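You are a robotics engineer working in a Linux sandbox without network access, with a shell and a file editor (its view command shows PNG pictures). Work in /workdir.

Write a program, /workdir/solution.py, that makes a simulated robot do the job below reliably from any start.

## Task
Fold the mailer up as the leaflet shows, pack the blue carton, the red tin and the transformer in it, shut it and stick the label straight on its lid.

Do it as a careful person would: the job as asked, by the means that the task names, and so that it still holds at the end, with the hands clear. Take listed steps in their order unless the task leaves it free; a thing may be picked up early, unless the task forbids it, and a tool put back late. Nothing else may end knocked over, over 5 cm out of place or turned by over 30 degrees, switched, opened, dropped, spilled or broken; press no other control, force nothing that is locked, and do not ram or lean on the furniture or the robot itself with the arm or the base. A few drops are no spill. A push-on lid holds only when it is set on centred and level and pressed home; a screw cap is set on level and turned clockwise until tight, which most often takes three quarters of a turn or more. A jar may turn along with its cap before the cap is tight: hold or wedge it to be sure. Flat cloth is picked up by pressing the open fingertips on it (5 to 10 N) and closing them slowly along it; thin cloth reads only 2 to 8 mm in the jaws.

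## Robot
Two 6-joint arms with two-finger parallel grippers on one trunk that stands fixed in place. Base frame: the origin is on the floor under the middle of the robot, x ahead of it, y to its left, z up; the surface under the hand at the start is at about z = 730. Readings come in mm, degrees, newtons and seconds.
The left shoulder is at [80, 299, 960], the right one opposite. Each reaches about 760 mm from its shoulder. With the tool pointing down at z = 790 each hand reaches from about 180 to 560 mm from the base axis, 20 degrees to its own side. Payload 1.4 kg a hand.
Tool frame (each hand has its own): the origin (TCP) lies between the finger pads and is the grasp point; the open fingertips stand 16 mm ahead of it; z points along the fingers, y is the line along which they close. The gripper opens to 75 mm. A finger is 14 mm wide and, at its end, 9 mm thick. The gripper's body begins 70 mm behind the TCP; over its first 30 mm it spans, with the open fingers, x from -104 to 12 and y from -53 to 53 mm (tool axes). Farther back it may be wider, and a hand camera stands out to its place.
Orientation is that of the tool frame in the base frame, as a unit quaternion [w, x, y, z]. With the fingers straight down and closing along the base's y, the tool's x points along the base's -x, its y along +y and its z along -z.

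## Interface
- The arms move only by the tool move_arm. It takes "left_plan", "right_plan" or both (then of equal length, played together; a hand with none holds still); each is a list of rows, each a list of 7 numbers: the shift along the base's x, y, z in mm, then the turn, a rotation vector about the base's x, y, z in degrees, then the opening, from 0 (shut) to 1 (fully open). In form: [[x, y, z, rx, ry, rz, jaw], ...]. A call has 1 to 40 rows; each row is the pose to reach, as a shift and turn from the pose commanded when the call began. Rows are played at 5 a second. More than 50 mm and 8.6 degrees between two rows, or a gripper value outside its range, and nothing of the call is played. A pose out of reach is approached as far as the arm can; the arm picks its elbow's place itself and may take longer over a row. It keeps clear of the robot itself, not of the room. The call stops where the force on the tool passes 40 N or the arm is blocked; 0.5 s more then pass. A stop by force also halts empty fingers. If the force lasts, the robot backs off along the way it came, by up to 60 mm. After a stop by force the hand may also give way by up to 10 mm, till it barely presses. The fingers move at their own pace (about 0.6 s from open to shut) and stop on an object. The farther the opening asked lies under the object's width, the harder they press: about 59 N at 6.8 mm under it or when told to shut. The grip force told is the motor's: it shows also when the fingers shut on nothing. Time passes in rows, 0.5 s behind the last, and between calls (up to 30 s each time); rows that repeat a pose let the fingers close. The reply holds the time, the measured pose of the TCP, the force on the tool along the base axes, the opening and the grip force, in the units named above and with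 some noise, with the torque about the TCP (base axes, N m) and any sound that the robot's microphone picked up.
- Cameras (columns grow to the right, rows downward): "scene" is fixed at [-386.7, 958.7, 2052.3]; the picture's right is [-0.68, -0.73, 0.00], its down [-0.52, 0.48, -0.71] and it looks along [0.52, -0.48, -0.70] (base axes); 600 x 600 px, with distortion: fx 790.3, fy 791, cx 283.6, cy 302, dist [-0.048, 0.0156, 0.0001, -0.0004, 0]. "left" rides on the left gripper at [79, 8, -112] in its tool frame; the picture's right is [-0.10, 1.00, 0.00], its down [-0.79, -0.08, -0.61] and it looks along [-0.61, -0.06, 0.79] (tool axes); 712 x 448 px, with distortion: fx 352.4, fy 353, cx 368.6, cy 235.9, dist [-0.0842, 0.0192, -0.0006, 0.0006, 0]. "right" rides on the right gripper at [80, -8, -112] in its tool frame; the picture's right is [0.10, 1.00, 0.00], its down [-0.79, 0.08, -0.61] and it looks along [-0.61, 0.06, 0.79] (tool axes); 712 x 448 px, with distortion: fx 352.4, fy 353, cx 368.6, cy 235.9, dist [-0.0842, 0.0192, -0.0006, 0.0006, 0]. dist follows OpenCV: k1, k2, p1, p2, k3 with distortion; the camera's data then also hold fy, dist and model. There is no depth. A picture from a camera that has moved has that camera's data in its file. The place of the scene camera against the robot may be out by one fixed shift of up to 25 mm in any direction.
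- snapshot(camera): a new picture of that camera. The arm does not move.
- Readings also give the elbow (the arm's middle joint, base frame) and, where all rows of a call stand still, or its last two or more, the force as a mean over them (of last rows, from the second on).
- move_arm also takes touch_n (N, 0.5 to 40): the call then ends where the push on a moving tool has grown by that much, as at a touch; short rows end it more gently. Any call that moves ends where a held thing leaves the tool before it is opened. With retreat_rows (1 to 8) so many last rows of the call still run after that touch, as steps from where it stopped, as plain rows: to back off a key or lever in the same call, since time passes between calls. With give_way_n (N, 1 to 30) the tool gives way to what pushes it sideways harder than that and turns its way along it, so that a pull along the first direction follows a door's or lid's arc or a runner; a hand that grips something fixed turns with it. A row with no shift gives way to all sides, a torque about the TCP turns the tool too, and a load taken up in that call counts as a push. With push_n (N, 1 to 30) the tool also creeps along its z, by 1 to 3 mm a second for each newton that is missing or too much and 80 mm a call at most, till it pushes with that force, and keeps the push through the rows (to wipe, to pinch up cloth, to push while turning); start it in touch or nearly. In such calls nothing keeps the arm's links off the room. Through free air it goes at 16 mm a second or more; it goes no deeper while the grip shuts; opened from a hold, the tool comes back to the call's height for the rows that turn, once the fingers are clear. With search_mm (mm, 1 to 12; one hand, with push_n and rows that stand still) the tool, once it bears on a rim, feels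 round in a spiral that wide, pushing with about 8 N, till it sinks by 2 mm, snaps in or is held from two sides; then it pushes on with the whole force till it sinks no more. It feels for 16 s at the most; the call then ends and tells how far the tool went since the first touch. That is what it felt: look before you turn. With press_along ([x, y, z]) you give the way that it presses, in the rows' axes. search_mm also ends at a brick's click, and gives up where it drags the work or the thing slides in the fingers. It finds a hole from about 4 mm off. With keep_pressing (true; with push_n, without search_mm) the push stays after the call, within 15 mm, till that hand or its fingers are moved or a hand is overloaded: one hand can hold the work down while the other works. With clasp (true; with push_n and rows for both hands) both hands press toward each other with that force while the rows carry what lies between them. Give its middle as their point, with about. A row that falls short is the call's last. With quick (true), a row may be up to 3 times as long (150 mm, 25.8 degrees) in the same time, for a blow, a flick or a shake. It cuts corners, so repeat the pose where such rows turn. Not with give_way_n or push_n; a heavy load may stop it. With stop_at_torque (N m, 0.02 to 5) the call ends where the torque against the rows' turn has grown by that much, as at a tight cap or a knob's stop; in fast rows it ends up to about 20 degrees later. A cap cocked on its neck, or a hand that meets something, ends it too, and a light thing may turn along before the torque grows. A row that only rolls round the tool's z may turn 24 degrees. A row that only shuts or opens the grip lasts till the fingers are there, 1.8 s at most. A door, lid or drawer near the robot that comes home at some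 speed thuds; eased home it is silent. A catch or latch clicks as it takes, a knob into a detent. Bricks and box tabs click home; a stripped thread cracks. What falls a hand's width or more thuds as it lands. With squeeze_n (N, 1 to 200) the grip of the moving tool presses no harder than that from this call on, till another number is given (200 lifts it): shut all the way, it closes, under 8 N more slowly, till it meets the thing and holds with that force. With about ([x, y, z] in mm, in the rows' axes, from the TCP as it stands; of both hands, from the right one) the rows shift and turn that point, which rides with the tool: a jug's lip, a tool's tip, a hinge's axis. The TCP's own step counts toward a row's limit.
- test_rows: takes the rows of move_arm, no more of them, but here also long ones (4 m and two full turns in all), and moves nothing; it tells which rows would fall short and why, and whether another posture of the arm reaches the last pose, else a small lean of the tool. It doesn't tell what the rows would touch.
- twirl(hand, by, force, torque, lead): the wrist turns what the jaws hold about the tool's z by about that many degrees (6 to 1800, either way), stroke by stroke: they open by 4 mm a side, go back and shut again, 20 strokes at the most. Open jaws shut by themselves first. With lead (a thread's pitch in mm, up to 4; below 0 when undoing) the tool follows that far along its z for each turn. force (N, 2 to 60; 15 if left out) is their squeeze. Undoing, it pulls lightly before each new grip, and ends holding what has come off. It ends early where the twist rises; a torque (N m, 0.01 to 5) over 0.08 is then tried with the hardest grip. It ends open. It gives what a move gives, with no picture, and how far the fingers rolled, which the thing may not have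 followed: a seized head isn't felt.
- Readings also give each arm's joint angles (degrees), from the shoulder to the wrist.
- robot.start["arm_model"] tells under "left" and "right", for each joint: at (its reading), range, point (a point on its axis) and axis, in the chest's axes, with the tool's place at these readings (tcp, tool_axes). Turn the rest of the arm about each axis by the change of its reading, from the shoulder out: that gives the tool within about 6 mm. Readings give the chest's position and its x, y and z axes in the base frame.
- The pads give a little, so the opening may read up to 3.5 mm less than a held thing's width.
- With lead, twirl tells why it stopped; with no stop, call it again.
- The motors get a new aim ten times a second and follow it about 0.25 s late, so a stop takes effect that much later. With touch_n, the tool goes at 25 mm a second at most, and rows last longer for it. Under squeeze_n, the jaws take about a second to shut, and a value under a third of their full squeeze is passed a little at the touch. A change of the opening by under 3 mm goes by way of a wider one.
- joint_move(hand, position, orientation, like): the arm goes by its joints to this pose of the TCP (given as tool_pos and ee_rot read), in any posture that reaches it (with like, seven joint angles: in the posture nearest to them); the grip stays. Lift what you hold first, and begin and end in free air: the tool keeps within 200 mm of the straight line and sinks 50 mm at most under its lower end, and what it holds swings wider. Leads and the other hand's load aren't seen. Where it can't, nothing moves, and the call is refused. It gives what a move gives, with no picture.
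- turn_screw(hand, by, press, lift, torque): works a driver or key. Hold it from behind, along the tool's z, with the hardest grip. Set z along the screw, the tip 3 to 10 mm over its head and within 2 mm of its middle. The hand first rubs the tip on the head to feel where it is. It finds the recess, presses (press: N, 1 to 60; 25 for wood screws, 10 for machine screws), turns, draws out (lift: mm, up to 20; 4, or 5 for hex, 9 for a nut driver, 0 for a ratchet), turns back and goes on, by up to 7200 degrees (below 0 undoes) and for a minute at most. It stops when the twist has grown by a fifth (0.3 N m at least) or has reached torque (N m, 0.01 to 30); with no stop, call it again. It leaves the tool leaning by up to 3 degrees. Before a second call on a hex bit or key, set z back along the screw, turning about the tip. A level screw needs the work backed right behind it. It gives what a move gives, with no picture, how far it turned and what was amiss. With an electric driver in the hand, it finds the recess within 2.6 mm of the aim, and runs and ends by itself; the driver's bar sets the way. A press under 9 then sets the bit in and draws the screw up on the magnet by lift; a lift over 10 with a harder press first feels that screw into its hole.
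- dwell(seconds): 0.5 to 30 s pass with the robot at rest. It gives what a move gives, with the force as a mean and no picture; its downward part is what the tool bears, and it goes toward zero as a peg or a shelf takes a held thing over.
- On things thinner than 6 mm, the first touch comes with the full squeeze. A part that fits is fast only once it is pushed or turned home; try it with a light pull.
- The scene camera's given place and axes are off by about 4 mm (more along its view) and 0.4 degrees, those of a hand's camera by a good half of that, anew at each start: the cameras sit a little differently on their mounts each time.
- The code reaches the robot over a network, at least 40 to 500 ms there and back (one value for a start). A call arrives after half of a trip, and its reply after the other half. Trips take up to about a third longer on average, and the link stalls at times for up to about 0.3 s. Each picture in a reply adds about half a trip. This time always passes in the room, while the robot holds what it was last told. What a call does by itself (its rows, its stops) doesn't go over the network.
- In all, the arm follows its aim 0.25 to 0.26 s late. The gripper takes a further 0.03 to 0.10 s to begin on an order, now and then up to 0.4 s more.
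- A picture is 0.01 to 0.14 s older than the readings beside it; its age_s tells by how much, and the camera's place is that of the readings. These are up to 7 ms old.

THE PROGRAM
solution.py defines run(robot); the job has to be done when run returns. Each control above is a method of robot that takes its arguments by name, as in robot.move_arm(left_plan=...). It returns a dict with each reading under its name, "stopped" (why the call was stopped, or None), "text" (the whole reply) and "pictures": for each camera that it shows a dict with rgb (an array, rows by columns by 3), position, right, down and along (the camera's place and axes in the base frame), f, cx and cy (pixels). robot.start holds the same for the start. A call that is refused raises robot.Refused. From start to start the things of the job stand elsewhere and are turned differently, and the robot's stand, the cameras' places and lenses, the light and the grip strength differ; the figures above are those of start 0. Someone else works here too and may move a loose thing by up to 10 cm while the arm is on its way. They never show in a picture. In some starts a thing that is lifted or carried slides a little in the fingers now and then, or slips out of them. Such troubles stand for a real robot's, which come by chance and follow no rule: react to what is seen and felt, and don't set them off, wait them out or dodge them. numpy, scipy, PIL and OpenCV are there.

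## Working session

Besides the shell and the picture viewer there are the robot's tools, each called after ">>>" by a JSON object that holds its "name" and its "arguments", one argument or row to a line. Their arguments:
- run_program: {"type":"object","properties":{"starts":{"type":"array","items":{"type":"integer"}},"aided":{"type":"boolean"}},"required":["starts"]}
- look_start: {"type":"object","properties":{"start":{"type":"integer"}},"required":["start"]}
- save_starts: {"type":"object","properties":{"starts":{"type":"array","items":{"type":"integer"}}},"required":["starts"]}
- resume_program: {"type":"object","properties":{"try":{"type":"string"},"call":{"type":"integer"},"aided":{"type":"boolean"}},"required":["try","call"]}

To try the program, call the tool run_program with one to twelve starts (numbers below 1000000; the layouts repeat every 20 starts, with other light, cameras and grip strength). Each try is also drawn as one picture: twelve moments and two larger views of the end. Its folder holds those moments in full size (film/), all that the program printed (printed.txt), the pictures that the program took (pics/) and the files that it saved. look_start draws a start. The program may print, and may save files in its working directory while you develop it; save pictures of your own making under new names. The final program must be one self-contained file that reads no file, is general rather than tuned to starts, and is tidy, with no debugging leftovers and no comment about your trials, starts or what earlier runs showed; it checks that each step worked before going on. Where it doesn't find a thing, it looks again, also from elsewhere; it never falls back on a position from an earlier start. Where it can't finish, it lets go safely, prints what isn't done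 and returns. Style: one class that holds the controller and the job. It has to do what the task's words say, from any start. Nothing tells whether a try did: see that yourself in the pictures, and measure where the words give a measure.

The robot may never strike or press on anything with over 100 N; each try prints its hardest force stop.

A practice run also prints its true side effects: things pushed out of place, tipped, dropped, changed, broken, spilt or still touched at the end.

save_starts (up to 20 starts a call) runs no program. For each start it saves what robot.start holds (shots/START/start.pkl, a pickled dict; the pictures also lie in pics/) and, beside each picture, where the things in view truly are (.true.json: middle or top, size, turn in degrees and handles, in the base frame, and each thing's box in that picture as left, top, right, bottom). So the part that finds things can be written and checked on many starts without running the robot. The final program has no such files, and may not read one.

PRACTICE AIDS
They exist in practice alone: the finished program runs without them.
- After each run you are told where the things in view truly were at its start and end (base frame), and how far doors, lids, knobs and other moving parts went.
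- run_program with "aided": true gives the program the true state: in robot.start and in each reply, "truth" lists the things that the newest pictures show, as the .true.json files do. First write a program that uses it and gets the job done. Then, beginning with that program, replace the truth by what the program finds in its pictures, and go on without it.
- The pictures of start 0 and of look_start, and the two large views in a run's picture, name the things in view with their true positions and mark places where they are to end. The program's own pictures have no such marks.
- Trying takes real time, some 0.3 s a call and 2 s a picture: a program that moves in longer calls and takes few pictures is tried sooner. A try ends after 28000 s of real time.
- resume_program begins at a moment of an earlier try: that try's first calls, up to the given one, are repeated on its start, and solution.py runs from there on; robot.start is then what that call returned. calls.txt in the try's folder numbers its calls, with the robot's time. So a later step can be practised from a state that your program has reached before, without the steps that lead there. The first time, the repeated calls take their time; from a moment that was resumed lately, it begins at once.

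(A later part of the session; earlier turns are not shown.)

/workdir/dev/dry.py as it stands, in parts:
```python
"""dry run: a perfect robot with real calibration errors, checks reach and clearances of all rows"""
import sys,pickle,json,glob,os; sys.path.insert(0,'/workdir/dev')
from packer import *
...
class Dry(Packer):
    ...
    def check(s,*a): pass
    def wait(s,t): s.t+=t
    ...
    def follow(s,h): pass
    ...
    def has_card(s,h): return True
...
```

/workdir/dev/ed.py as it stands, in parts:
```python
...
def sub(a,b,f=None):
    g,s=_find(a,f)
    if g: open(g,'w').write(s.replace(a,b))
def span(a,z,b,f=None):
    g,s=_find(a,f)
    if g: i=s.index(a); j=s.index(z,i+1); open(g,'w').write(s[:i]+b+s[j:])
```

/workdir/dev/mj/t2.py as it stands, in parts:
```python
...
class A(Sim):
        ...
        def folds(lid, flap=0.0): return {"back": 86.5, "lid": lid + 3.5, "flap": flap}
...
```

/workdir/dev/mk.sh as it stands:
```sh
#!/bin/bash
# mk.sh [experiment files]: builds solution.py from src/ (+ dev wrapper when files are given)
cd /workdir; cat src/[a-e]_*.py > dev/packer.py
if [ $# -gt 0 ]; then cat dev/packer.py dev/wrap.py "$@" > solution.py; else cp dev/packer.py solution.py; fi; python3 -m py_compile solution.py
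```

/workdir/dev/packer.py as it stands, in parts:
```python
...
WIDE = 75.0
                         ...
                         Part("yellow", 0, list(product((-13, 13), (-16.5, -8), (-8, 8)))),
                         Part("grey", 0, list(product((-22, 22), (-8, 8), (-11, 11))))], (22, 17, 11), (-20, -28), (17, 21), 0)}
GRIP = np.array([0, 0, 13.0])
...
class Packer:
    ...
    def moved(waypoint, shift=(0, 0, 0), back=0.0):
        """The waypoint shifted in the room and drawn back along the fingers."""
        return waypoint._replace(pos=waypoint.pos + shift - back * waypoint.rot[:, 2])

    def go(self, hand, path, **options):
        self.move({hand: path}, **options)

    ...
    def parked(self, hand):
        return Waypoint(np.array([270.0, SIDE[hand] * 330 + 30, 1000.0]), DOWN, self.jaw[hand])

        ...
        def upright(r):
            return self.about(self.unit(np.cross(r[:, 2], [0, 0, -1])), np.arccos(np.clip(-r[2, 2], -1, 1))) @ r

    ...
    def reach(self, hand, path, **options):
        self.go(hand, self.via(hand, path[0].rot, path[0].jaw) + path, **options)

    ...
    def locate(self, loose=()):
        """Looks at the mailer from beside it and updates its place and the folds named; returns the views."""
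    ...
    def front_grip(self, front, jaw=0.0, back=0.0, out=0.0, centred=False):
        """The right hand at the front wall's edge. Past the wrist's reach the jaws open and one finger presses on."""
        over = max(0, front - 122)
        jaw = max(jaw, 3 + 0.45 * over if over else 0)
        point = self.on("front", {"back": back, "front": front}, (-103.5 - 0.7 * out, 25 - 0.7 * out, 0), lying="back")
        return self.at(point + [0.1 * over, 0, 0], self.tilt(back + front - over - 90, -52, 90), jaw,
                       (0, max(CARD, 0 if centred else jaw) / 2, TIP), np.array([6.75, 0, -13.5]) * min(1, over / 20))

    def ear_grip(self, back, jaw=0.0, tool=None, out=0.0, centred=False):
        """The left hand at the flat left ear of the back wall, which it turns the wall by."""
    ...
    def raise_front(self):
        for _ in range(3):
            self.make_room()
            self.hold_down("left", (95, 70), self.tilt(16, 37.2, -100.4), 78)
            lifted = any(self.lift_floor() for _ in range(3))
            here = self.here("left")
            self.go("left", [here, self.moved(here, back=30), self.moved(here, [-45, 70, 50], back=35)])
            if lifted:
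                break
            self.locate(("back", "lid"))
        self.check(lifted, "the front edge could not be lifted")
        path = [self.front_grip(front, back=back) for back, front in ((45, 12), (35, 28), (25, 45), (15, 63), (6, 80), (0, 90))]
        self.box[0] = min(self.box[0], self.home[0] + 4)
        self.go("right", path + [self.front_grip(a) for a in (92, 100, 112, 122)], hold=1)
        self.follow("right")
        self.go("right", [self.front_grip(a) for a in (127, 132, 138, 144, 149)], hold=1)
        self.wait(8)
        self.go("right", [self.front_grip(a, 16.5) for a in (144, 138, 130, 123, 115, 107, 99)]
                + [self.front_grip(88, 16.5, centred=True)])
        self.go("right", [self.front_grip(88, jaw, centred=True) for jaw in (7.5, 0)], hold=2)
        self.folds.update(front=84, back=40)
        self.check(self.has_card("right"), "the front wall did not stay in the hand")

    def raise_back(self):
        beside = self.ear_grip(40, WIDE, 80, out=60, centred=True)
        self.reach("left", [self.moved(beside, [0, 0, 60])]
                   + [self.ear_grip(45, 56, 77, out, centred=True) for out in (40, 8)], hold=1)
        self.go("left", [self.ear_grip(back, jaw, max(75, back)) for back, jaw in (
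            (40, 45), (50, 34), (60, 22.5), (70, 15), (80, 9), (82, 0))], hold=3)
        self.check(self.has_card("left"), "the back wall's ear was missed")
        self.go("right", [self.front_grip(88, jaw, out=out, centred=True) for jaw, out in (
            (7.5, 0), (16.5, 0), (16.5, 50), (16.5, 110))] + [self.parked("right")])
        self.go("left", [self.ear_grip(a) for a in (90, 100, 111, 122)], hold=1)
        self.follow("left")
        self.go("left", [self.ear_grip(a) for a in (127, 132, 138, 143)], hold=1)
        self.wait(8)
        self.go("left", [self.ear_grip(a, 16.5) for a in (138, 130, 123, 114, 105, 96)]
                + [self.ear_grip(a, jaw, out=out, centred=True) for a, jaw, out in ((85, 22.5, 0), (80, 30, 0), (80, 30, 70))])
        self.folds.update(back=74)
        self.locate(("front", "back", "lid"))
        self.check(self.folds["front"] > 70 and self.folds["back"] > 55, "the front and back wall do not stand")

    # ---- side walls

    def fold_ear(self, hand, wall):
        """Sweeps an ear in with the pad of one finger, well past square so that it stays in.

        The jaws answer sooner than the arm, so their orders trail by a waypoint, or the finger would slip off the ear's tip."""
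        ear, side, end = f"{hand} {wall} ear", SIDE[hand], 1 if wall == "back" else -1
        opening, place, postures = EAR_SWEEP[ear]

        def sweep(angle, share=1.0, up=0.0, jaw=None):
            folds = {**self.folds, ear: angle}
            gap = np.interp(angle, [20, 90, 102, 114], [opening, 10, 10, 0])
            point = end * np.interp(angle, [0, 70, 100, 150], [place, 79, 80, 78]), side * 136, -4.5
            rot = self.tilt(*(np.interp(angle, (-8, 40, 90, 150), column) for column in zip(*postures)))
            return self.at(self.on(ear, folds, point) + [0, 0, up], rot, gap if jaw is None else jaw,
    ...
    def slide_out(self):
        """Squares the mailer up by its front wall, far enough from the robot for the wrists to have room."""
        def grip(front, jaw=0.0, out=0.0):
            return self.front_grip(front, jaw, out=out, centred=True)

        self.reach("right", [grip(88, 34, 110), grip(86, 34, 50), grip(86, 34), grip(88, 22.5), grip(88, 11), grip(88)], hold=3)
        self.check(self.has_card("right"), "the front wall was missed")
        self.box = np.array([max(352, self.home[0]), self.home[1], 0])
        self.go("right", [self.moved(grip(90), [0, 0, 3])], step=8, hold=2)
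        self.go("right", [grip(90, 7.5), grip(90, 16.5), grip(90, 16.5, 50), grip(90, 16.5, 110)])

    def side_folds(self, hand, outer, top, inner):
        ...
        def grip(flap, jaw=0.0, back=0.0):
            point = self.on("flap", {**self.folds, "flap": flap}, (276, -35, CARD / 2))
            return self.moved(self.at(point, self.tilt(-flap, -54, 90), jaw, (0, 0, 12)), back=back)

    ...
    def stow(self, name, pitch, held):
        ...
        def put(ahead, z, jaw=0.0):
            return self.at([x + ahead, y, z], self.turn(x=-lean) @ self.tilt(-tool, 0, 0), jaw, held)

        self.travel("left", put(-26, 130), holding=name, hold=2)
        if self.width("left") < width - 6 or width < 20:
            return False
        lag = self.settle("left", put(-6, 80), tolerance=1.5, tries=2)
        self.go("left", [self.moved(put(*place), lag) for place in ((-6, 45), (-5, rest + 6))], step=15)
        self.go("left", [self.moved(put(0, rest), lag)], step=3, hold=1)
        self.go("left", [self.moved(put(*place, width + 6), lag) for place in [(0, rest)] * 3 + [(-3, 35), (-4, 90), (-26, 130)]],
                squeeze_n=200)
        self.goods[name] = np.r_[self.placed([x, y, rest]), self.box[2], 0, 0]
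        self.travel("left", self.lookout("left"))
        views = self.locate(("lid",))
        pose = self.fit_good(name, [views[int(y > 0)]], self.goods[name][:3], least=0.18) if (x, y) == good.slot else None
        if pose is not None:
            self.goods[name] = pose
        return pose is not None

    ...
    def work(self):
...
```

View /workdir/pics/m.png

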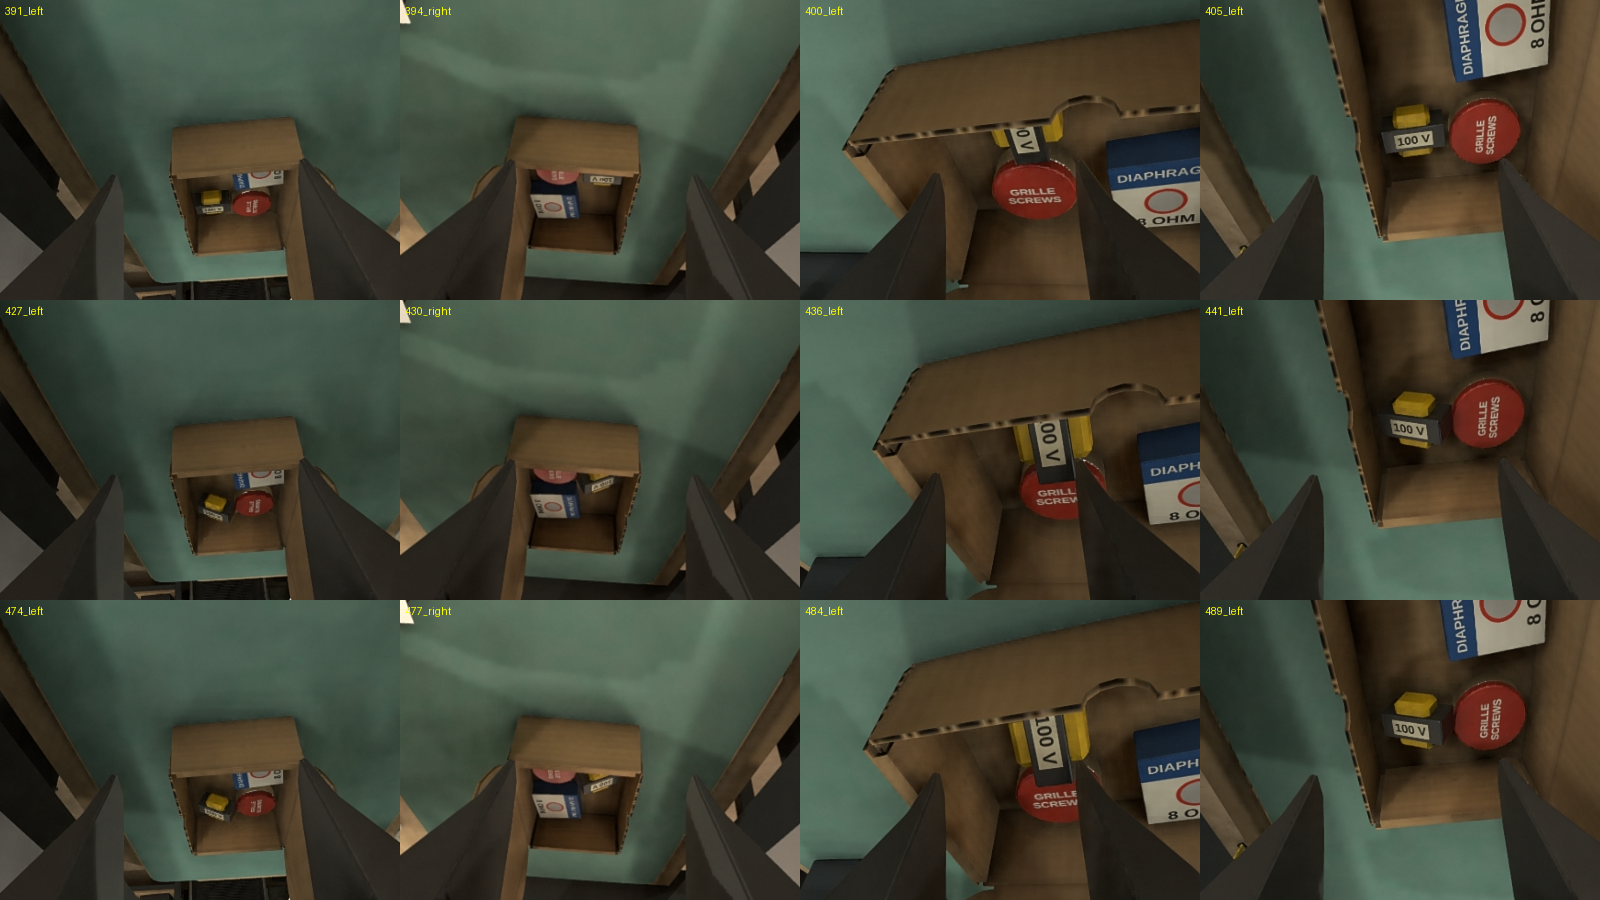

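```bash
cd /workdir && for s in 64 99 73; do python3 - $s <<'E'
import sys
L=[l.split() for l in open(f'/workdir/runs/114_start{sys.argv[1]}/calls.txt')]
t=0;o=''
for n,c,_,k in L:
    c=float(c);d=c-t;t=c
    if not 78<int(n)<125: continue
    o+={'move_arm':f' {d:.1f}','snapshot':'S','dwell':'' if d<3.5 else f' D{d:.0f}','joint_move':f' [J{n}@{c:.0f}]'}[k]
print(sys.argv[1],o)
E
done
cp -r src dev/src_114; cat > dev/e115.py <<'E'
import sys; sys.path.insert(0,'/workdir/dev'); from ed import *
span('''        self.folds.update(front=84, back=40)
''','''    # ---- side walls
''','''        self.folds.update(front=84, back=40)

    def hold_front(self):
        self.reach("right", [self.front_grip(front, jaw, out=out, centred=True) for front, jaw, out in (
            (88, 34, 110), (86, 34, 50), (86, 34, 0), (88, 22.5, 0), (88, 11, 0), (88, 0, 0))], hold=3)
        self.check(self.has_card("right"), "the front wall was missed")

    def crease_back(self):
        """Takes the mailer over from the right hand by the back wall's ear, and turns that wall well past upright."""
        beside = self.ear_grip(40, WIDE, 80, out=60, centred=True)
        self.reach("left", [self.moved(beside, [0, 0, 60])]
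                   + [self.ear_grip(45, 56, 77, out, centred=True) for out in (40, 8)], hold=1)
        self.go("left", [self.ear_grip(back, jaw, max(75, back)) for back, jaw in (
            (40, 45), (50, 34), (60, 22.5), (70, 15), (80, 9), (82, 0))], hold=3)
        self.go("right", [self.front_grip(88, jaw, out=out, centred=True) for jaw, out in (
            (7.5, 0), (16.5, 0), (16.5, 50), (16.5, 110))] + [self.parked("right")])
        if self.has_card("left"):
            self.go("left", [self.ear_grip(a) for a in (90, 100, 111, 122)], hold=1)
            self.follow("left")
            self.go("left", [self.ear_grip(a) for a in (127, 132, 138, 143)], hold=1)
            self.wait(8)
            self.go("left", [self.ear_grip(a, 16.5) for a in (138, 130, 123, 114, 105, 96)])
            self.folds.update(back=74)
        self.go("left", [self.ear_grip(a, jaw, out=out, centred=True) for a, jaw, out in ((85, 22.5, 0), (80, 30, 0), (80, 30, 70))])

    def raise_back(self):
        for _ in range(3):
            if not self.has_card("right"):
                self.hold_front()
            self.crease_back()
            self.locate(("front", "back", "lid"))
            if self.folds["back"] > 60:
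                break
        self.check(self.folds["front"] > 70 and self.folds["back"] > 55, "the front and back wall do not stand")

''')
sub('''        def grip(front, jaw=0.0, out=0.0):
            return self.front_grip(front, jaw, out=out, centred=True)

        self.reach("right", [grip(88, 34, 110), grip(86, 34, 50), grip(86, 34), grip(88, 22.5), grip(88, 11), grip(88)], hold=3)
        self.check(self.has_card("right"), "the front wall was missed")
        self.box = np.array([max(352, self.home[0]), self.home[1], 0])
        self.go("right", [self.moved(grip(90), [0, 0, 3])], step=8, hold=2)
        self.go("right", [grip(90, 7.5), grip(90, 16.5), grip(90, 16.5, 50), grip(90, 16.5, 110)])
''','''        self.hold_front()
        self.box = np.array([max(352, self.home[0]), self.home[1], 0])
        self.go("right", [self.moved(self.front_grip(90, centred=True), [0, 0, 3])], step=8, hold=2)
        self.go("right", [self.front_grip(90, jaw, out=out, centred=True) for jaw, out in (
            (7.5, 0), (16.5, 0), (16.5, 50), (16.5, 110))])
''')
sub('''        self.go("left", [self.moved(put(*place, width + 6), lag) for place in [(0, rest)] * 3 + [(-3, 35), (-4, 90), (-26, 130)]],
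                squeeze_n=200)
''','''        self.go("left", [self.moved(put(0, rest, width + 6), lag)], hold=2)
        self.go("left", [self.moved(put(*place, width + 6), lag) for place in ((-3, 35), (-4, 90), (-26, 130))], squeeze_n=200)
''')
sub('(22, 17, 11), (-20, -28), (17, 21), 0)','(22, 17, 11), (-21, -14), (17, 21), 0)')
E
cat dev/ed.py; python3 dev/e115.py; diff -r dev/src_114 src | head -120; sed -n 1,60p dev/dry.py
```

```text
64  4.0 11.3 7.2 0.8 1.5 1.0 1.1 3.3 2.7 3.1 2.9 D6 1.2 2.1 1.4 2.3 4.0 2.0 D9 3.3 1.8 8.9 1.1 2.4 5.6 2.5 2.3 D9 4.1 8.9SSSS 2.8 1.7 4.0 4.1
99  4.2 12.8 1.1 7.4 0.8 1.5 1.0 1.0 3.3 2.7 3.1 2.7 D6 1.2 2.1 1.4 2.4 3.9 2.1 D9 3.4 1.5 8.8 1.1 2.4 5.6 2.5 2.4 D9 3.7 9.0SSSS 6.6 3.1 7.8 2.9 1.9SS 3.0
73  4.7SS 3.0SS 4.1 14.9 1.1 7.1 0.9 1.6 1.1 3.4 2.8 3.2 2.8 D6 1.4 2.2 1.5 2.3 4.1 2.2 D9 3.4 1.6 8.9 1.1 2.6 5.5 2.5 2.5 D9 4.1 8.8SSSS 6.3 3.1
import glob
def _find(a,f=None):
    hits=[(g,open(g).read()) for g in ([f] if f else sorted(glob.glob('/workdir/src/*.py')))]
    hits=[(g,s) for g,s in hits if a in s]
    if len(hits)!=1 or hits[0][1].count(a)!=1: print('NO UNIQUE MATCH',[(g,s.count(a)) for g,s in hits],repr(a[:70])); return None,None
    return hits[0]
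def sub(a,b,f=None):
    g,s=_find(a,f)
    if g: open(g,'w').write(s.replace(a,b))
def span(a,z,b,f=None):
    g,s=_find(a,f)
    if g: i=s.index(a); j=s.index(z,i+1); open(g,'w').write(s[:i]+b+s[j:])
diff -r dev/src_114/a_head.py src/a_head.py
83c83
<                          Part("grey", 0, list(product((-22, 22), (-8, 8), (-11, 11))))], (22, 17, 11), (-20, -28), (17, 21), 0)}
---
>                          Part("grey", 0, list(product((-22, 22), (-8, 8), (-11, 11))))], (22, 17, 11), (-21, -14), (17, 21), 0)}
diff -r dev/src_114/d_fold.py src/d_fold.py
139d138
<         self.check(self.has_card("right"), "the front wall did not stay in the hand")
141c140,146
<     def raise_back(self):
---
>     def hold_front(self):
>         self.reach("right", [self.front_grip(front, jaw, out=out, centred=True) for front, jaw, out in (
>             (88, 34, 110), (86, 34, 50), (86, 34, 0), (88, 22.5, 0), (88, 11, 0), (88, 0, 0))], hold=3)
>         self.check(self.has_card("right"), "the front wall was missed")
> 
>     def crease_back(self):
>         """Takes the mailer over from the right hand by the back wall's ear, and turns that wall well past upright."""
147d151
<         self.check(self.has_card("left"), "the back wall's ear was missed")
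150,157c154,170
<         self.go("left", [self.ear_grip(a) for a in (90, 100, 111, 122)], hold=1)
<         self.follow("left")
<         self.go("left", [self.ear_grip(a) for a in (127, 132, 138, 143)], hold=1)
<         self.wait(8)
<         self.go("left", [self.ear_grip(a, 16.5) for a in (138, 130, 123, 114, 105, 96)]
<                 + [self.ear_grip(a, jaw, out=out, centred=True) for a, jaw, out in ((85, 22.5, 0), (80, 30, 0), (80, 30, 70))])
<         self.folds.update(back=74)
<         self.locate(("front", "back", "lid"))
---
>         if self.has_card("left"):
>             self.go("left", [self.ear_grip(a) for a in (90, 100, 111, 122)], hold=1)
>             self.follow("left")
>             self.go("left", [self.ear_grip(a) for a in (127, 132, 138, 143)], hold=1)
>             self.wait(8)
>             self.go("left", [self.ear_grip(a, 16.5) for a in (138, 130, 123, 114, 105, 96)])
>             self.folds.update(back=74)
>         self.go("left", [self.ear_grip(a, jaw, out=out, centred=True) for a, jaw, out in ((85, 22.5, 0), (80, 30, 0), (80, 30, 70))])
> 
>     def raise_back(self):
>         for _ in range(3):
>             if not self.has_card("right"):
>                 self.hold_front()
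>             self.crease_back()
>             self.locate(("front", "back", "lid"))
>             if self.folds["back"] > 60:
>                 break
205,209c218
<         def grip(front, jaw=0.0, out=0.0):
<             return self.front_grip(front, jaw, out=out, centred=True)
< 
<         self.reach("right", [grip(88, 34, 110), grip(86, 34, 50), grip(86, 34), grip(88, 22.5), grip(88, 11), grip(88)], hold=3)
<         self.check(self.has_card("right"), "the front wall was missed")
---
>         self.hold_front()
211,212c220,222
<         self.go("right", [self.moved(grip(90), [0, 0, 3])], step=8, hold=2)
<         self.go("right", [grip(90, 7.5), grip(90, 16.5), grip(90, 16.5, 50), grip(90, 16.5, 110)])
---
>         self.go("right", [self.moved(self.front_grip(90, centred=True), [0, 0, 3])], step=8, hold=2)
>         self.go("right", [self.front_grip(90, jaw, out=out, centred=True) for jaw, out in (
>             (7.5, 0), (16.5, 0), (16.5, 50), (16.5, 110))])
diff -r dev/src_114/e_pack.py src/e_pack.py
118,119c118,119
<         self.go("left", [self.moved(put(*place, width + 6), lag) for place in [(0, rest)] * 3 + [(-3, 35), (-4, 90), (-26, 130)]],
<                 squeeze_n=200)
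---
>         self.go("left", [self.moved(put(0, rest, width + 6), lag)], hold=2)
>         self.go("left", [self.moved(put(*place, width + 6), lag) for place in ((-3, 35), (-4, 90), (-26, 130))], squeeze_n=200)
"""dry run: a perfect robot with real calibration errors, checks reach and clearances of all rows"""
import sys,pickle,json,glob,os; sys.path.insert(0,'/workdir/dev')
from packer import *
import packer
np.set_printoptions(precision=1,suppress=True,linewidth=170)
class Fake:
    Refused=KeyError
    def __init__(s,n): s.start=pickle.load(open(f'/workdir/shots/{n}/start.pkl','rb'))
CAL={int(f.split('start')[1].split('/')[0]):f for f in sorted(glob.glob('/workdir/runs/*/step1.pkl')) if np.any(pickle.load(open(f,'rb'))['offs'])}
class Dry(Packer):
    def __init__(s,n,cal=None):
        super().__init__(Fake(n)); s.T={}; s.offs=np.zeros(3)
        for f in glob.glob(f'/workdir/shots/{n}/pics/*.true.json'):
            for t in json.load(open(f))['things']: s.T[t['name']]=t
        if cal is not None: D=pickle.load(open(CAL[cal],'rb')); s.error=D['error']; s.offs=D['offs']
        m=s.T['mailer']; s.box=np.array([*m['centre'][:2],m['yaw']+90.])+s.offs; s.home=s.box.copy(); s.state=dict(s.state); s.rows=[]; s.t=0; s.w=45; s.packed={}; s.notes=[]; s.edge=np.ceil((m['centre'][1]+374)/50)*50
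        s.q={h:Packer.joints(s,h) for h in HANDS}
    def joints(s,h): return s.q[h]
    def calibrate(s): s.both(lambda h:[s.parked(h)]); s.rows=[]
    def check(s,*a): pass
    def wait(s,t): s.t+=t
    def look(s,c): return None
    def support(s,*a): return 1
    def fit_mailer(s,v,b,l): return s.box,s.folds,999
    def follow(s,h): pass
    def overshoot(s,h): return np.zeros(3)
    def resync(s): pass
    def bend_flap(s): super().bend_flap(); s.folds['flap']=68; return True
    def look(s,c): return {}
    def has_card(s,h): return True
    def hold_down(s,h,*a,**k): s.state[h+'_wrist_force']=[0,0,22]; super().hold_down(h,*a,**k)
    def feel_board(s,h,f,o): s.go(h,[f(0)]); return 0
    def width(s,h): return s.w
    def braced(s,h,q,push): return q
    def true_joints(s,h,pos,rot,q):
        q,m=super().true_joints(h,pos,rot,q); s.miss=max(getattr(s,'miss',0),m); return q,m
    def move(s,*a,**k): s.miss=0; super().move(*a,**k)
    def tp(s,name):
        if name in s.packed: return s.packed[name]
        t=s.T[name]; return np.r_[np.array(t['centre'])+[*s.offs[:2],0],t['yaw'],0,t['tilt']]
    def spot(s,v,c,z,near,reach): return np.r_[s.tp({'b':'blue carton','r':'red tin','y':'transformer','w':'label'}[c[0]])[:2],z]
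    def fit_good(s,name,*a,**k): return s.goods[name] if getattr(s,'stowing',0) else s.tp(name)
    def grasps(s,name): s.G=super().grasps(name); return s.G
    def best(s,ch,f,enough=4.):
        ch=list(ch); r,c=Packer.best(ch,f,enough); who=sys._getframe(1).f_code.co_name; i=[x is c for x in ch].index(True)
        if who=='pick': s.w=c[2]; s.note='h%d p%d%s r%.0f #%d'%((np.degrees(np.arctan2(c[0][1,0],c[0][0,0]))+s.goods[sys._getframe(1).f_locals['name']][3]+180)%360-180,c[1],' roll'*(c[4]>1),r,i)
        elif r<enough or who=='travel' and i>4: s.notes.append('%s<%s#%d r%.0f'%(who,sys._getframe(2).f_code.co_name,i,r))
        return r,c
    def stow(s,name,*a): s.notes.append(name[:3]+' '+s.note); s.stowing=1; r=super().stow(name,*a); s.stowing=0; s.packed[name]=s.goods[name]; return r
    def see_bench(s,v): s.bench=s.edge-s.home[1]+s.offs[1]
    def see_lid(s): return s.locate()
    def label_on_lid(s,v): return True
    def fit_thing(s,v,parts,pose,*a,**k): return (np.r_[s.tp('label')[:3],s.T['label']['yaw']+90,0,0] if pose[5]==0 else pose),1
    def play(s,rows,**o):
        f=sys._getframe(2)
        while f.f_code.co_name in('go','both','reach','move','settle','<lambda>'): f=f.f_back
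        tag='%s:%d'%(f.f_code.co_name,f.f_lineno-f.f_code.co_firstlineno)
        rows=s.spaced(rows); s.t+=.2*len(rows)+.7
        for r in rows:
            for h,w in r.items(): s.command[h]=w[:2]; s.jaw[h]=w.jaw; s.q[h]=s.solve(h,w.pos,w.rot,s.q[h])[0]
```

```bash
cd /workdir && sh dev/mk.sh && (time K=6:7 LIM="shelf=4,arm=6" timeout 500 python3 dev/dry.py 6 11 16 19 18 2>&1 | cut -c1-330 | tail -30)
```

```text
6 blu h83 p36 r10 #4; travel<stow#5 r-0; red h0 p41 r4 #0; tra h31 p17 r7 #0
11 blu h2 p18 r10 #21; blu h1 p30 r11 #3; red h0 p47 r8 #1; travel<stow#6 r-0; tra h26 p17 r11 #0
16 blu h7 p36 r4 #0; red h21 p47 r5 #5; travel<stow#6 r-4; tra h-27 p17 r11 #0
19 blu h42 p36 r10 #0; travel<stow#4 r-6; red h6 p41 r5 #0; tra h44 p17 r9 #0
18 blu h31 p54 roll r4 #387; red h2 p41 r9 #0; tra h23 p47 r4 #33; tra h1 p17 r12 #0
sim time 99
real	1m18.299s
user	1m35.750s
sys	0m0.507s
```

```bash
cd /workdir && cat > dev/x_115.py <<'E'

class Weak(Dev):
    n=0
    def ear_grip(s,back,*a,**k):
        weak=s.n==1 and not (abs(s.home[0]-s.offs[0]-374)<1.5 and abs(s.home[1]-s.offs[1]-165)<1.5)
        return super().ear_grip(min(back,100) if weak else back,*a,**k)
    def crease_back(s): s.n+=1; super().crease_back()
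def main(robot):
    Weak(robot).work(4)
E
sh dev/mk.sh dev/x_115.py
```

```text
(no output)
```

>>> {"name": "run_program", "arguments": {
  "starts": [64,41,48,38],
  "aided": true
}}

```text
start 64: the program ran to its end; ended at 314 s after 154 calls; force stops 0; side effects: none; picture: runs/115_start64/film.png
truly, at the start (base frame, mm): mailer middle [374.0, 165.0, 742.0], turned -90.0 degrees; blue carton middle [579.0, 379.0, 752.0], turned 161.0 degrees; mailer inside top [378.0, 165.0, 744.0], turned -90.0 degrees; red tin middle [667.0, 456.0, 749.0], turned 16.0 degrees; transformer middle [441.0, 494.0, 752.0], turned 135.0 degrees; label middle [542.0, -110.0, 816.0], turned -90.0 degrees; mailer right front ear middle [287.0, 49.0, 742.0], turned to -0.0 degrees (shut 90.0, open 0.0); mailer left inner wall middle [374.0, 352.0, 742.0], turned to -0.0 degrees (shut 90.0, open 0.0); mailer left wall top middle [374.0, 320.0, 742.0], turned to -0.0 degrees (shut 90.0, open 0.0); mailer left outer wall middle [374.0, 287.0, 742.0], turned to 0.0 degrees (shut 90.0, open 0.0); mailer left front ear middle [287.0, 281.0, 742.0], turned to -0.0 degrees (shut 90.0, open 0.0); mailer right wall top middle [374.0, 10.0, 742.0], turned to -0.0 degrees (shut 90.0, open 0.0); mailer right outer wall middle [374.0, 42.0, 742.0], turned to 0.0 degrees (shut 90.0, open 0.0); mailer right inner wall middle [374.0, -22.0, 742.0], turned to -0.0 degrees (shut 90.0, open 0.0); mailer left back ear middle [461.0, 281.0, 742.0], turned to 0.0 degrees (shut 90.0, open 0.0); mailer front wall middle [286.0, 165.0, 742.0], turned to 0.0 degrees (shut 90.0, open 0.0)
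truly, at the end (base frame, mm): mailer middle [374.0, 168.0, 742.0], turned -88.0 degrees; blue carton middle [579.0, 379.0, 752.0], turned 161.0 degrees; mailer inside top [378.0, 168.0, 744.0], turned -88.0 degrees; red tin middle [668.0, 456.0, 748.0], turned 15.0 degrees; transformer middle [441.0, 494.0, 752.0], turned 135.0 degrees; label middle [542.0, -110.0, 816.0], turned -90.0 degrees; mailer left inner wall middle [369.0, 354.0, 743.0], turned to -0.2 degrees (shut 90.0, open 0.0); mailer right inner wall middle [379.0, -19.0, 743.0], turned to 0.1 degrees (shut 90.0, open 0.0); mailer left wall top middle [369.0, 323.0, 743.0], turned to 0.8 degrees (shut 90.0, open 0.0); mailer right front ear middle [314.0, 50.0, 770.0], turned to -1.1 degrees (shut 90.0, open 0.0); mailer left lid wing middle [484.0, 274.0, 846.0], turned to -0.5 degrees (shut 90.0, open 0.0); mailer left front ear middle [308.0, 282.0, 770.0], turned to -1.0 degrees (shut 90.0, open 0.0); mailer right wall top middle [378.0, 13.0, 743.0], turned to 0.1 degrees (shut 90.0, open 0.0); mailer right lid wing middle [489.0, 68.0, 846.0], turned to 0.1 degrees (shut 90.0, open 0.0); mailer left outer wall middle [370.0, 290.0, 743.0], turned to 0.2 degrees (shut 90.0, open 0.0); mailer left back ear middle [442.0, 286.0, 767.0], turned to 0.5 degrees (shut 90.0, open 0.0)
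truly, parts that move: mailer right front ear turns from 90 (shut) to 0 (open) degrees: -0 at the start, -7.1 to -0 on the way, -1.1 at the end; mailer left inner wall turns from 90 (shut) to 0 (open) degrees: -0 at the start, -0.2 to -0 on the way, -0.2 at the end; mailer left wall top turns from 90 (shut) to 0 (open) degrees: -0 at the start, -0 to 0.8 on the way, 0.8 at the end; mailer left outer wall turns from 90 (shut) to 0 (open) degrees: 0 at the start, -0.2 to 1.8 on the way, 0.2 at the end; mailer left front ear turns from 90 (shut) to 0 (open) degrees: -0 at the start, -6.8 to -0 on the way, -1 at the end; mailer right wall top turns from 90 (shut) to 0 (open) degrees: -0 at the start, -0 to 0.1 on the way, 0.1 at the end; mailer right outer wall turns from 90 (shut) to 0 (open) degrees: 0 at the start, 0 to 0.5 on the way, 0.3 at the end; mailer right inner wall turns from 90 (shut) to 0 (open) degrees: -0 at the start, -0 to 0.1 on the way, 0.1 at the end

start 41: the program ran to its end; ended at 387 s after 177 calls; force stops 0; side effects: none; picture: runs/115_start41/film.png
truly, at the start (base frame, mm): mailer middle [322.0, 124.0, 742.0], turned -91.0 degrees; blue carton middle [523.0, 427.0, 752.0], turned 141.0 degrees; mailer inside top [326.0, 124.0, 744.0], turned -91.0 degrees; red tin middle [412.0, 457.0, 751.0], turned -7.0 degrees; transformer middle [421.0, 387.0, 752.0], turned 139.0 degrees; label middle [486.0, -153.0, 816.0], turned -91.0 degrees; mailer right front ear middle [234.0, 9.0, 742.0], turned to -0.0 degrees (shut 90.0, open 0.0); mailer right outer wall middle [320.0, 1.0, 742.0], turned to 0.0 degrees (shut 90.0, open 0.0); mailer right wall top middle [320.0, -31.0, 742.0], turned to -0.0 degrees (shut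 90.0, open 0.0); mailer right inner wall middle [319.0, -63.0, 742.0], turned to -0.0 degrees (shut 90.0, open 0.0); mailer front wall middle [234.0, 125.0, 742.0], turned to 0.0 degrees (shut 90.0, open 0.0); mailer right back ear middle [407.0, 7.0, 742.0], turned to 0.0 degrees (shut 90.0, open 0.0); packing board middle [392.0, 123.0, 735.0], turned -91.0 degrees; mailer back wall middle [410.0, 123.0, 742.0], turned to -0.0 degrees (shut 90.0, open 0.0); mailer left inner wall middle [324.0, 310.0, 742.0], turned to -0.0 degrees (shut 90.0, open 0.0); mailer left front ear middle [237.0, 241.0, 742.0], turned to -0.0 degrees (shut 90.0, open 0.0)
truly, at the end (base frame, mm): mailer middle [356.0, 124.0, 742.0], turned -90.0 degrees; blue carton middle [523.0, 427.0, 752.0], turned 141.0 degrees; mailer inside top [360.0, 124.0, 744.0], turned -90.0 degrees; red tin middle [412.0, 457.0, 751.0], turned -7.0 degrees; transformer middle [421.0, 387.0, 752.0], turned 139.0 degrees; label middle [486.0, -153.0, 816.0], turned -91.0 degrees; mailer right inner wall middle [355.0, -63.0, 743.0], turned to -0.0 degrees (shut 90.0, open 0.0); mailer left inner wall middle [357.0, 311.0, 743.0], turned to 0.0 degrees (shut 90.0, open 0.0); mailer left lid wing middle [462.0, 227.0, 850.0], turned to -0.0 degrees (shut 90.0, open 0.0); mailer right lid wing middle [461.0, 20.0, 850.0], turned to 0.0 degrees (shut 90.0, open 0.0); mailer right wall top middle [355.0, -31.0, 743.0], turned to 0.6 degrees (shut 90.0, open 0.0); mailer right front ear middle [294.0, 8.0, 770.0], turned to 1.0 degrees (shut 90.0, open 0.0); mailer left wall top middle [357.0, 279.0, 743.0], turned to 1.1 degrees (shut 90.0, open 0.0); mailer left front ear middle [295.0, 241.0, 770.0], turned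 to -1.0 degrees (shut 90.0, open 0.0); mailer right outer wall middle [355.0, 2.0, 743.0], turned to 0.1 degrees (shut 90.0, open 0.0); mailer left outer wall middle [357.0, 247.0, 743.0], turned to 0.0 degrees (shut 90.0, open 0.0)
truly, parts that move: mailer right front ear turns from 90 (shut) to 0 (open) degrees: -0 at the start, -12.6 to 1 on the way, 1 at the end; mailer right outer wall turns from 90 (shut) to 0 (open) degrees: 0 at the start, 0 to 0.5 on the way, 0.1 at the end; mailer right wall top turns from 90 (shut) to 0 (open) degrees: -0 at the start, -0 to 0.7 on the way, 0.6 at the end; mailer right inner wall turns from 90 (shut) to 0 (open) degrees: -0 at the start, -0 to -0 on the way, -0 at the end; mailer front wall turns from 90 (shut) to 0 (open) degrees: 0 at the start, 0 to 142.3 on the way, 84.3 at the end; mailer right back ear turns from 90 (shut) to 0 (open) degrees: 0 at the start, -0.3 to 158.7 on the way, 91.1 at the end; mailer back wall turns from 90 (shut) to 0 (open) degrees: -0 at the start, -0 to 134 on the way, 66.7 at the end; mailer left inner wall turns from 90 (shut) to 0 (open) degrees: -0 at the start, -0 to -0 on the way, 0 at the end

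start 48: the program ran to its end; ended at 324 s after 176 calls; force stops 0; side effects: none; picture: runs/115_start48/film.png
truly, at the start (base frame, mm): mailer middle [324.0, 65.0, 742.0], turned -90.0 degrees; blue carton middle [412.0, 354.0, 752.0], turned 91.0 degrees; mailer inside top [328.0, 65.0, 744.0], turned -90.0 degrees; red tin middle [593.0, 236.0, 751.0], turned 111.0 degrees; transformer middle [483.0, 258.0, 752.0], turned -102.0 degrees; label middle [492.0, -210.0, 816.0], turned -90.0 degrees; mailer right front ear middle [237.0, -51.0, 742.0], turned to -0.0 degrees (shut 90.0, open 0.0); mailer right outer wall middle [324.0, -58.0, 742.0], turned to 0.0 degrees (shut 90.0, open 0.0); mailer right wall top middle [324.0, -90.0, 742.0], turned to -0.0 degrees (shut 90.0, open 0.0); mailer right inner wall middle [324.0, -122.0, 742.0], turned to -0.0 degrees (shut 90.0, open 0.0); mailer front wall middle [236.0, 65.0, 742.0], turned to 0.0 degrees (shut 90.0, open 0.0); mailer right back ear middle [411.0, -51.0, 742.0], turned to 0.0 degrees (shut 90.0, open 0.0); packing board middle [394.0, 65.0, 735.0], turned -90.0 degrees; mailer back wall middle [412.0, 65.0, 742.0], turned to -0.0 degrees (shut 90.0, open 0.0); mailer left inner wall middle [324.0, 252.0, 742.0], turned to -0.0 degrees (shut 90.0, open 0.0); mailer left wall top middle [324.0, 220.0, 742.0], turned to -0.0 degrees (shut 90.0, open 0.0)
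truly, at the end (base frame, mm): mailer middle [304.0, 55.0, 742.0], turned -85.0 degrees; blue carton middle [412.0, 354.0, 752.0], turned 91.0 degrees; mailer inside top [308.0, 55.0, 744.0], turned -85.0 degrees; red tin middle [593.0, 236.0, 751.0], turned 111.0 degrees; transformer middle [483.0, 253.0, 752.0], turned -102.0 degrees; label middle [492.0, -210.0, 816.0], turned -90.0 degrees; mailer front wall middle [242.0, 50.0, 771.0], turned to 84.3 degrees (shut 90.0, open 0.0); mailer left front ear middle [231.0, 165.0, 770.0], turned to -4.0 degrees (shut 90.0, open 0.0); mailer right front ear middle [250.0, -66.0, 770.0], turned to -4.4 degrees (shut 90.0, open 0.0); mailer back wall middle [374.0, 61.0, 769.0], turned to 66.2 degrees (shut 90.0, open 0.0); mailer left lid wing middle [401.0, 167.0, 849.0], turned to -0.5 degrees (shut 90.0, open 0.0); mailer right back ear middle [357.0, -29.0, 778.0], turned to 92.7 degrees (shut 90.0, open 0.0); mailer left wall top middle [291.0, 209.0, 743.0], turned to 0.6 degrees (shut 90.0, open 0.0); mailer left inner wall middle [288.0, 241.0, 743.0], turned to 0.0 degrees (shut 90.0, open 0.0); mailer left outer wall middle [293.0, 177.0, 743.0], turned to 0.0 degrees (shut 90.0, open 0.0); mailer right outer wall middle [314.0, -67.0, 743.0], turned to 0.3 degrees (shut 90.0, open 0.0)
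truly, parts that move: mailer right front ear turns from 90 (shut) to 0 (open) degrees: -0 at the start, -16.5 to -0 on the way, -4.4 at the end; mailer right outer wall turns from 90 (shut) to 0 (open) degrees: 0 at the start, 0 to 0.5 on the way, 0.3 at the end; mailer right wall top turns from 90 (shut) to 0 (open) degrees: -0 at the start, -0 to -0 on the way, -0 at the end; mailer right inner wall turns from 90 (shut) to 0 (open) degrees: -0 at the start, -0 to -0 on the way, 0 at the end; mailer front wall turns from 90 (shut) to 0 (open) degrees: 0 at the start, 0 to 143.9 on the way, 84.3 at the end; mailer right back ear turns from 90 (shut) to 0 (open) degrees: 0 at the start, 0 to 162.2 on the way, 92.7 at the end; mailer back wall turns from 90 (shut) to 0 (open) degrees: -0 at the start, -0 to 129 on the way, 66.2 at the end; mailer left inner wall turns from 90 (shut) to 0 (open) degrees: -0 at the start, -0 to -0 on the way, 0 at the end

start 38: the program ran to its end; ended at 385 s after 168 calls; force stops 0; side effects: none; picture: runs/115_start38/film.png
truly, at the start (base frame, mm): mailer middle [425.0, 63.0, 742.0], turned -89.0 degrees; blue carton middle [640.0, 410.0, 752.0], turned 12.0 degrees; mailer inside top [429.0, 63.0, 744.0], turned -89.0 degrees; red tin middle [619.0, 256.0, 751.0], turned 62.0 degrees; transformer middle [696.0, 200.0, 752.0], turned -66.0 degrees; label middle [600.0, -208.0, 816.0], turned -89.0 degrees; cable reeler supply drum middle [170.0, 680.0, 1030.0], turned to 0.1 degrees (shut 0.0, open 360.0); mailer right front ear middle [341.0, -55.0, 742.0], turned to -0.0 degrees (shut 90.0, open 0.0); mailer front wall middle [337.0, 61.0, 742.0], turned to 0.0 degrees (shut 90.0, open 0.0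); mailer right outer wall middle [428.0, -59.0, 742.0], turned to 0.0 degrees (shut 90.0, open 0.0); mailer right wall top middle [429.0, -92.0, 742.0], turned to -0.0 degrees (shut 90.0, open 0.0); mailer right inner wall middle [429.0, -124.0, 742.0], turned to -0.0 degrees (shut 90.0, open 0.0); mailer right back ear middle [514.0, -51.0, 742.0], turned to 0.0 degrees (shut 90.0, open 0.0); mailer left front ear middle [335.0, 177.0, 742.0], turned to -0.0 degrees (shut 90.0, open 0.0); packing board middle [495.0, 65.0, 735.0], turned -89.0 degrees; mailer back wall middle [513.0, 65.0, 742.0], turned to -0.0 degrees (shut 90.0, open 0.0)
truly, at the end (base frame, mm): mailer middle [423.0, 64.0, 742.0], turned -89.0 degrees; blue carton middle [640.0, 410.0, 752.0], turned 12.0 degrees; mailer inside top [427.0, 64.0, 744.0], turned -89.0 degrees; red tin middle [619.0, 256.0, 751.0], turned 62.0 degrees; transformer middle [696.0, 200.0, 752.0], turned -66.0 degrees; label middle [600.0, -208.0, 816.0], turned -89.0 degrees; mailer right inner wall middle [427.0, -123.0, 743.0], turned to -0.0 degrees (shut 90.0, open 0.0); mailer left inner wall middle [419.0, 250.0, 743.0], turned to -0.0 degrees (shut 90.0, open 0.0); mailer left lid wing middle [526.0, 169.0, 850.0], turned to -0.1 degrees (shut 90.0, open 0.0); mailer right lid wing middle [530.0, -37.0, 850.0], turned to 0.2 degrees (shut 90.0, open 0.0); mailer right front ear middle [363.0, -54.0, 770.0], turned to -1.0 degrees (shut 90.0, open 0.0); mailer right wall top middle [426.0, -91.0, 743.0], turned to 0.0 degrees (shut 90.0, open 0.0); mailer left wall top middle [419.0, 218.0, 743.0], turned to 1.0 degrees (shut 90.0, open 0.0); mailer left front ear middle [358.0, 178.0, 770.0], turned to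 -0.8 degrees (shut 90.0, open 0.0); mailer right outer wall middle [426.0, -59.0, 743.0], turned to 0.1 degrees (shut 90.0, open 0.0); mailer left outer wall middle [420.0, 186.0, 743.0], turned to 0.0 degrees (shut 90.0, open 0.0)
truly, parts that move: cable reeler supply drum turns from 0 (shut) to 360 (open) degrees: 0.1 at the start, 0.1 to 0.1 on the way, 0.1 at the end; mailer right front ear turns from 90 (shut) to 0 (open) degrees: -0 at the start, -12.2 to -0 on the way, -1 at the end; mailer front wall turns from 90 (shut) to 0 (open) degrees: 0 at the start, 0 to 142.2 on the way, 84.2 at the end; mailer right outer wall turns from 90 (shut) to 0 (open) degrees: 0 at the start, 0 to 0.5 on the way, 0.1 at the end; mailer right wall top turns from 90 (shut) to 0 (open) degrees: -0 at the start, -0 to -0 on the way, 0 at the end; mailer right inner wall turns from 90 (shut) to 0 (open) degrees: -0 at the start, -0 to -0 on the way, -0 at the end; mailer right back ear turns from 90 (shut) to 0 (open) degrees: 0 at the start, -0.3 to 160.3 on the way, 92 at the end; mailer left front ear turns from 90 (shut) to 0 (open) degrees: -0 at the start, -12.2 to -0 on the way, -0.8 at the end
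```

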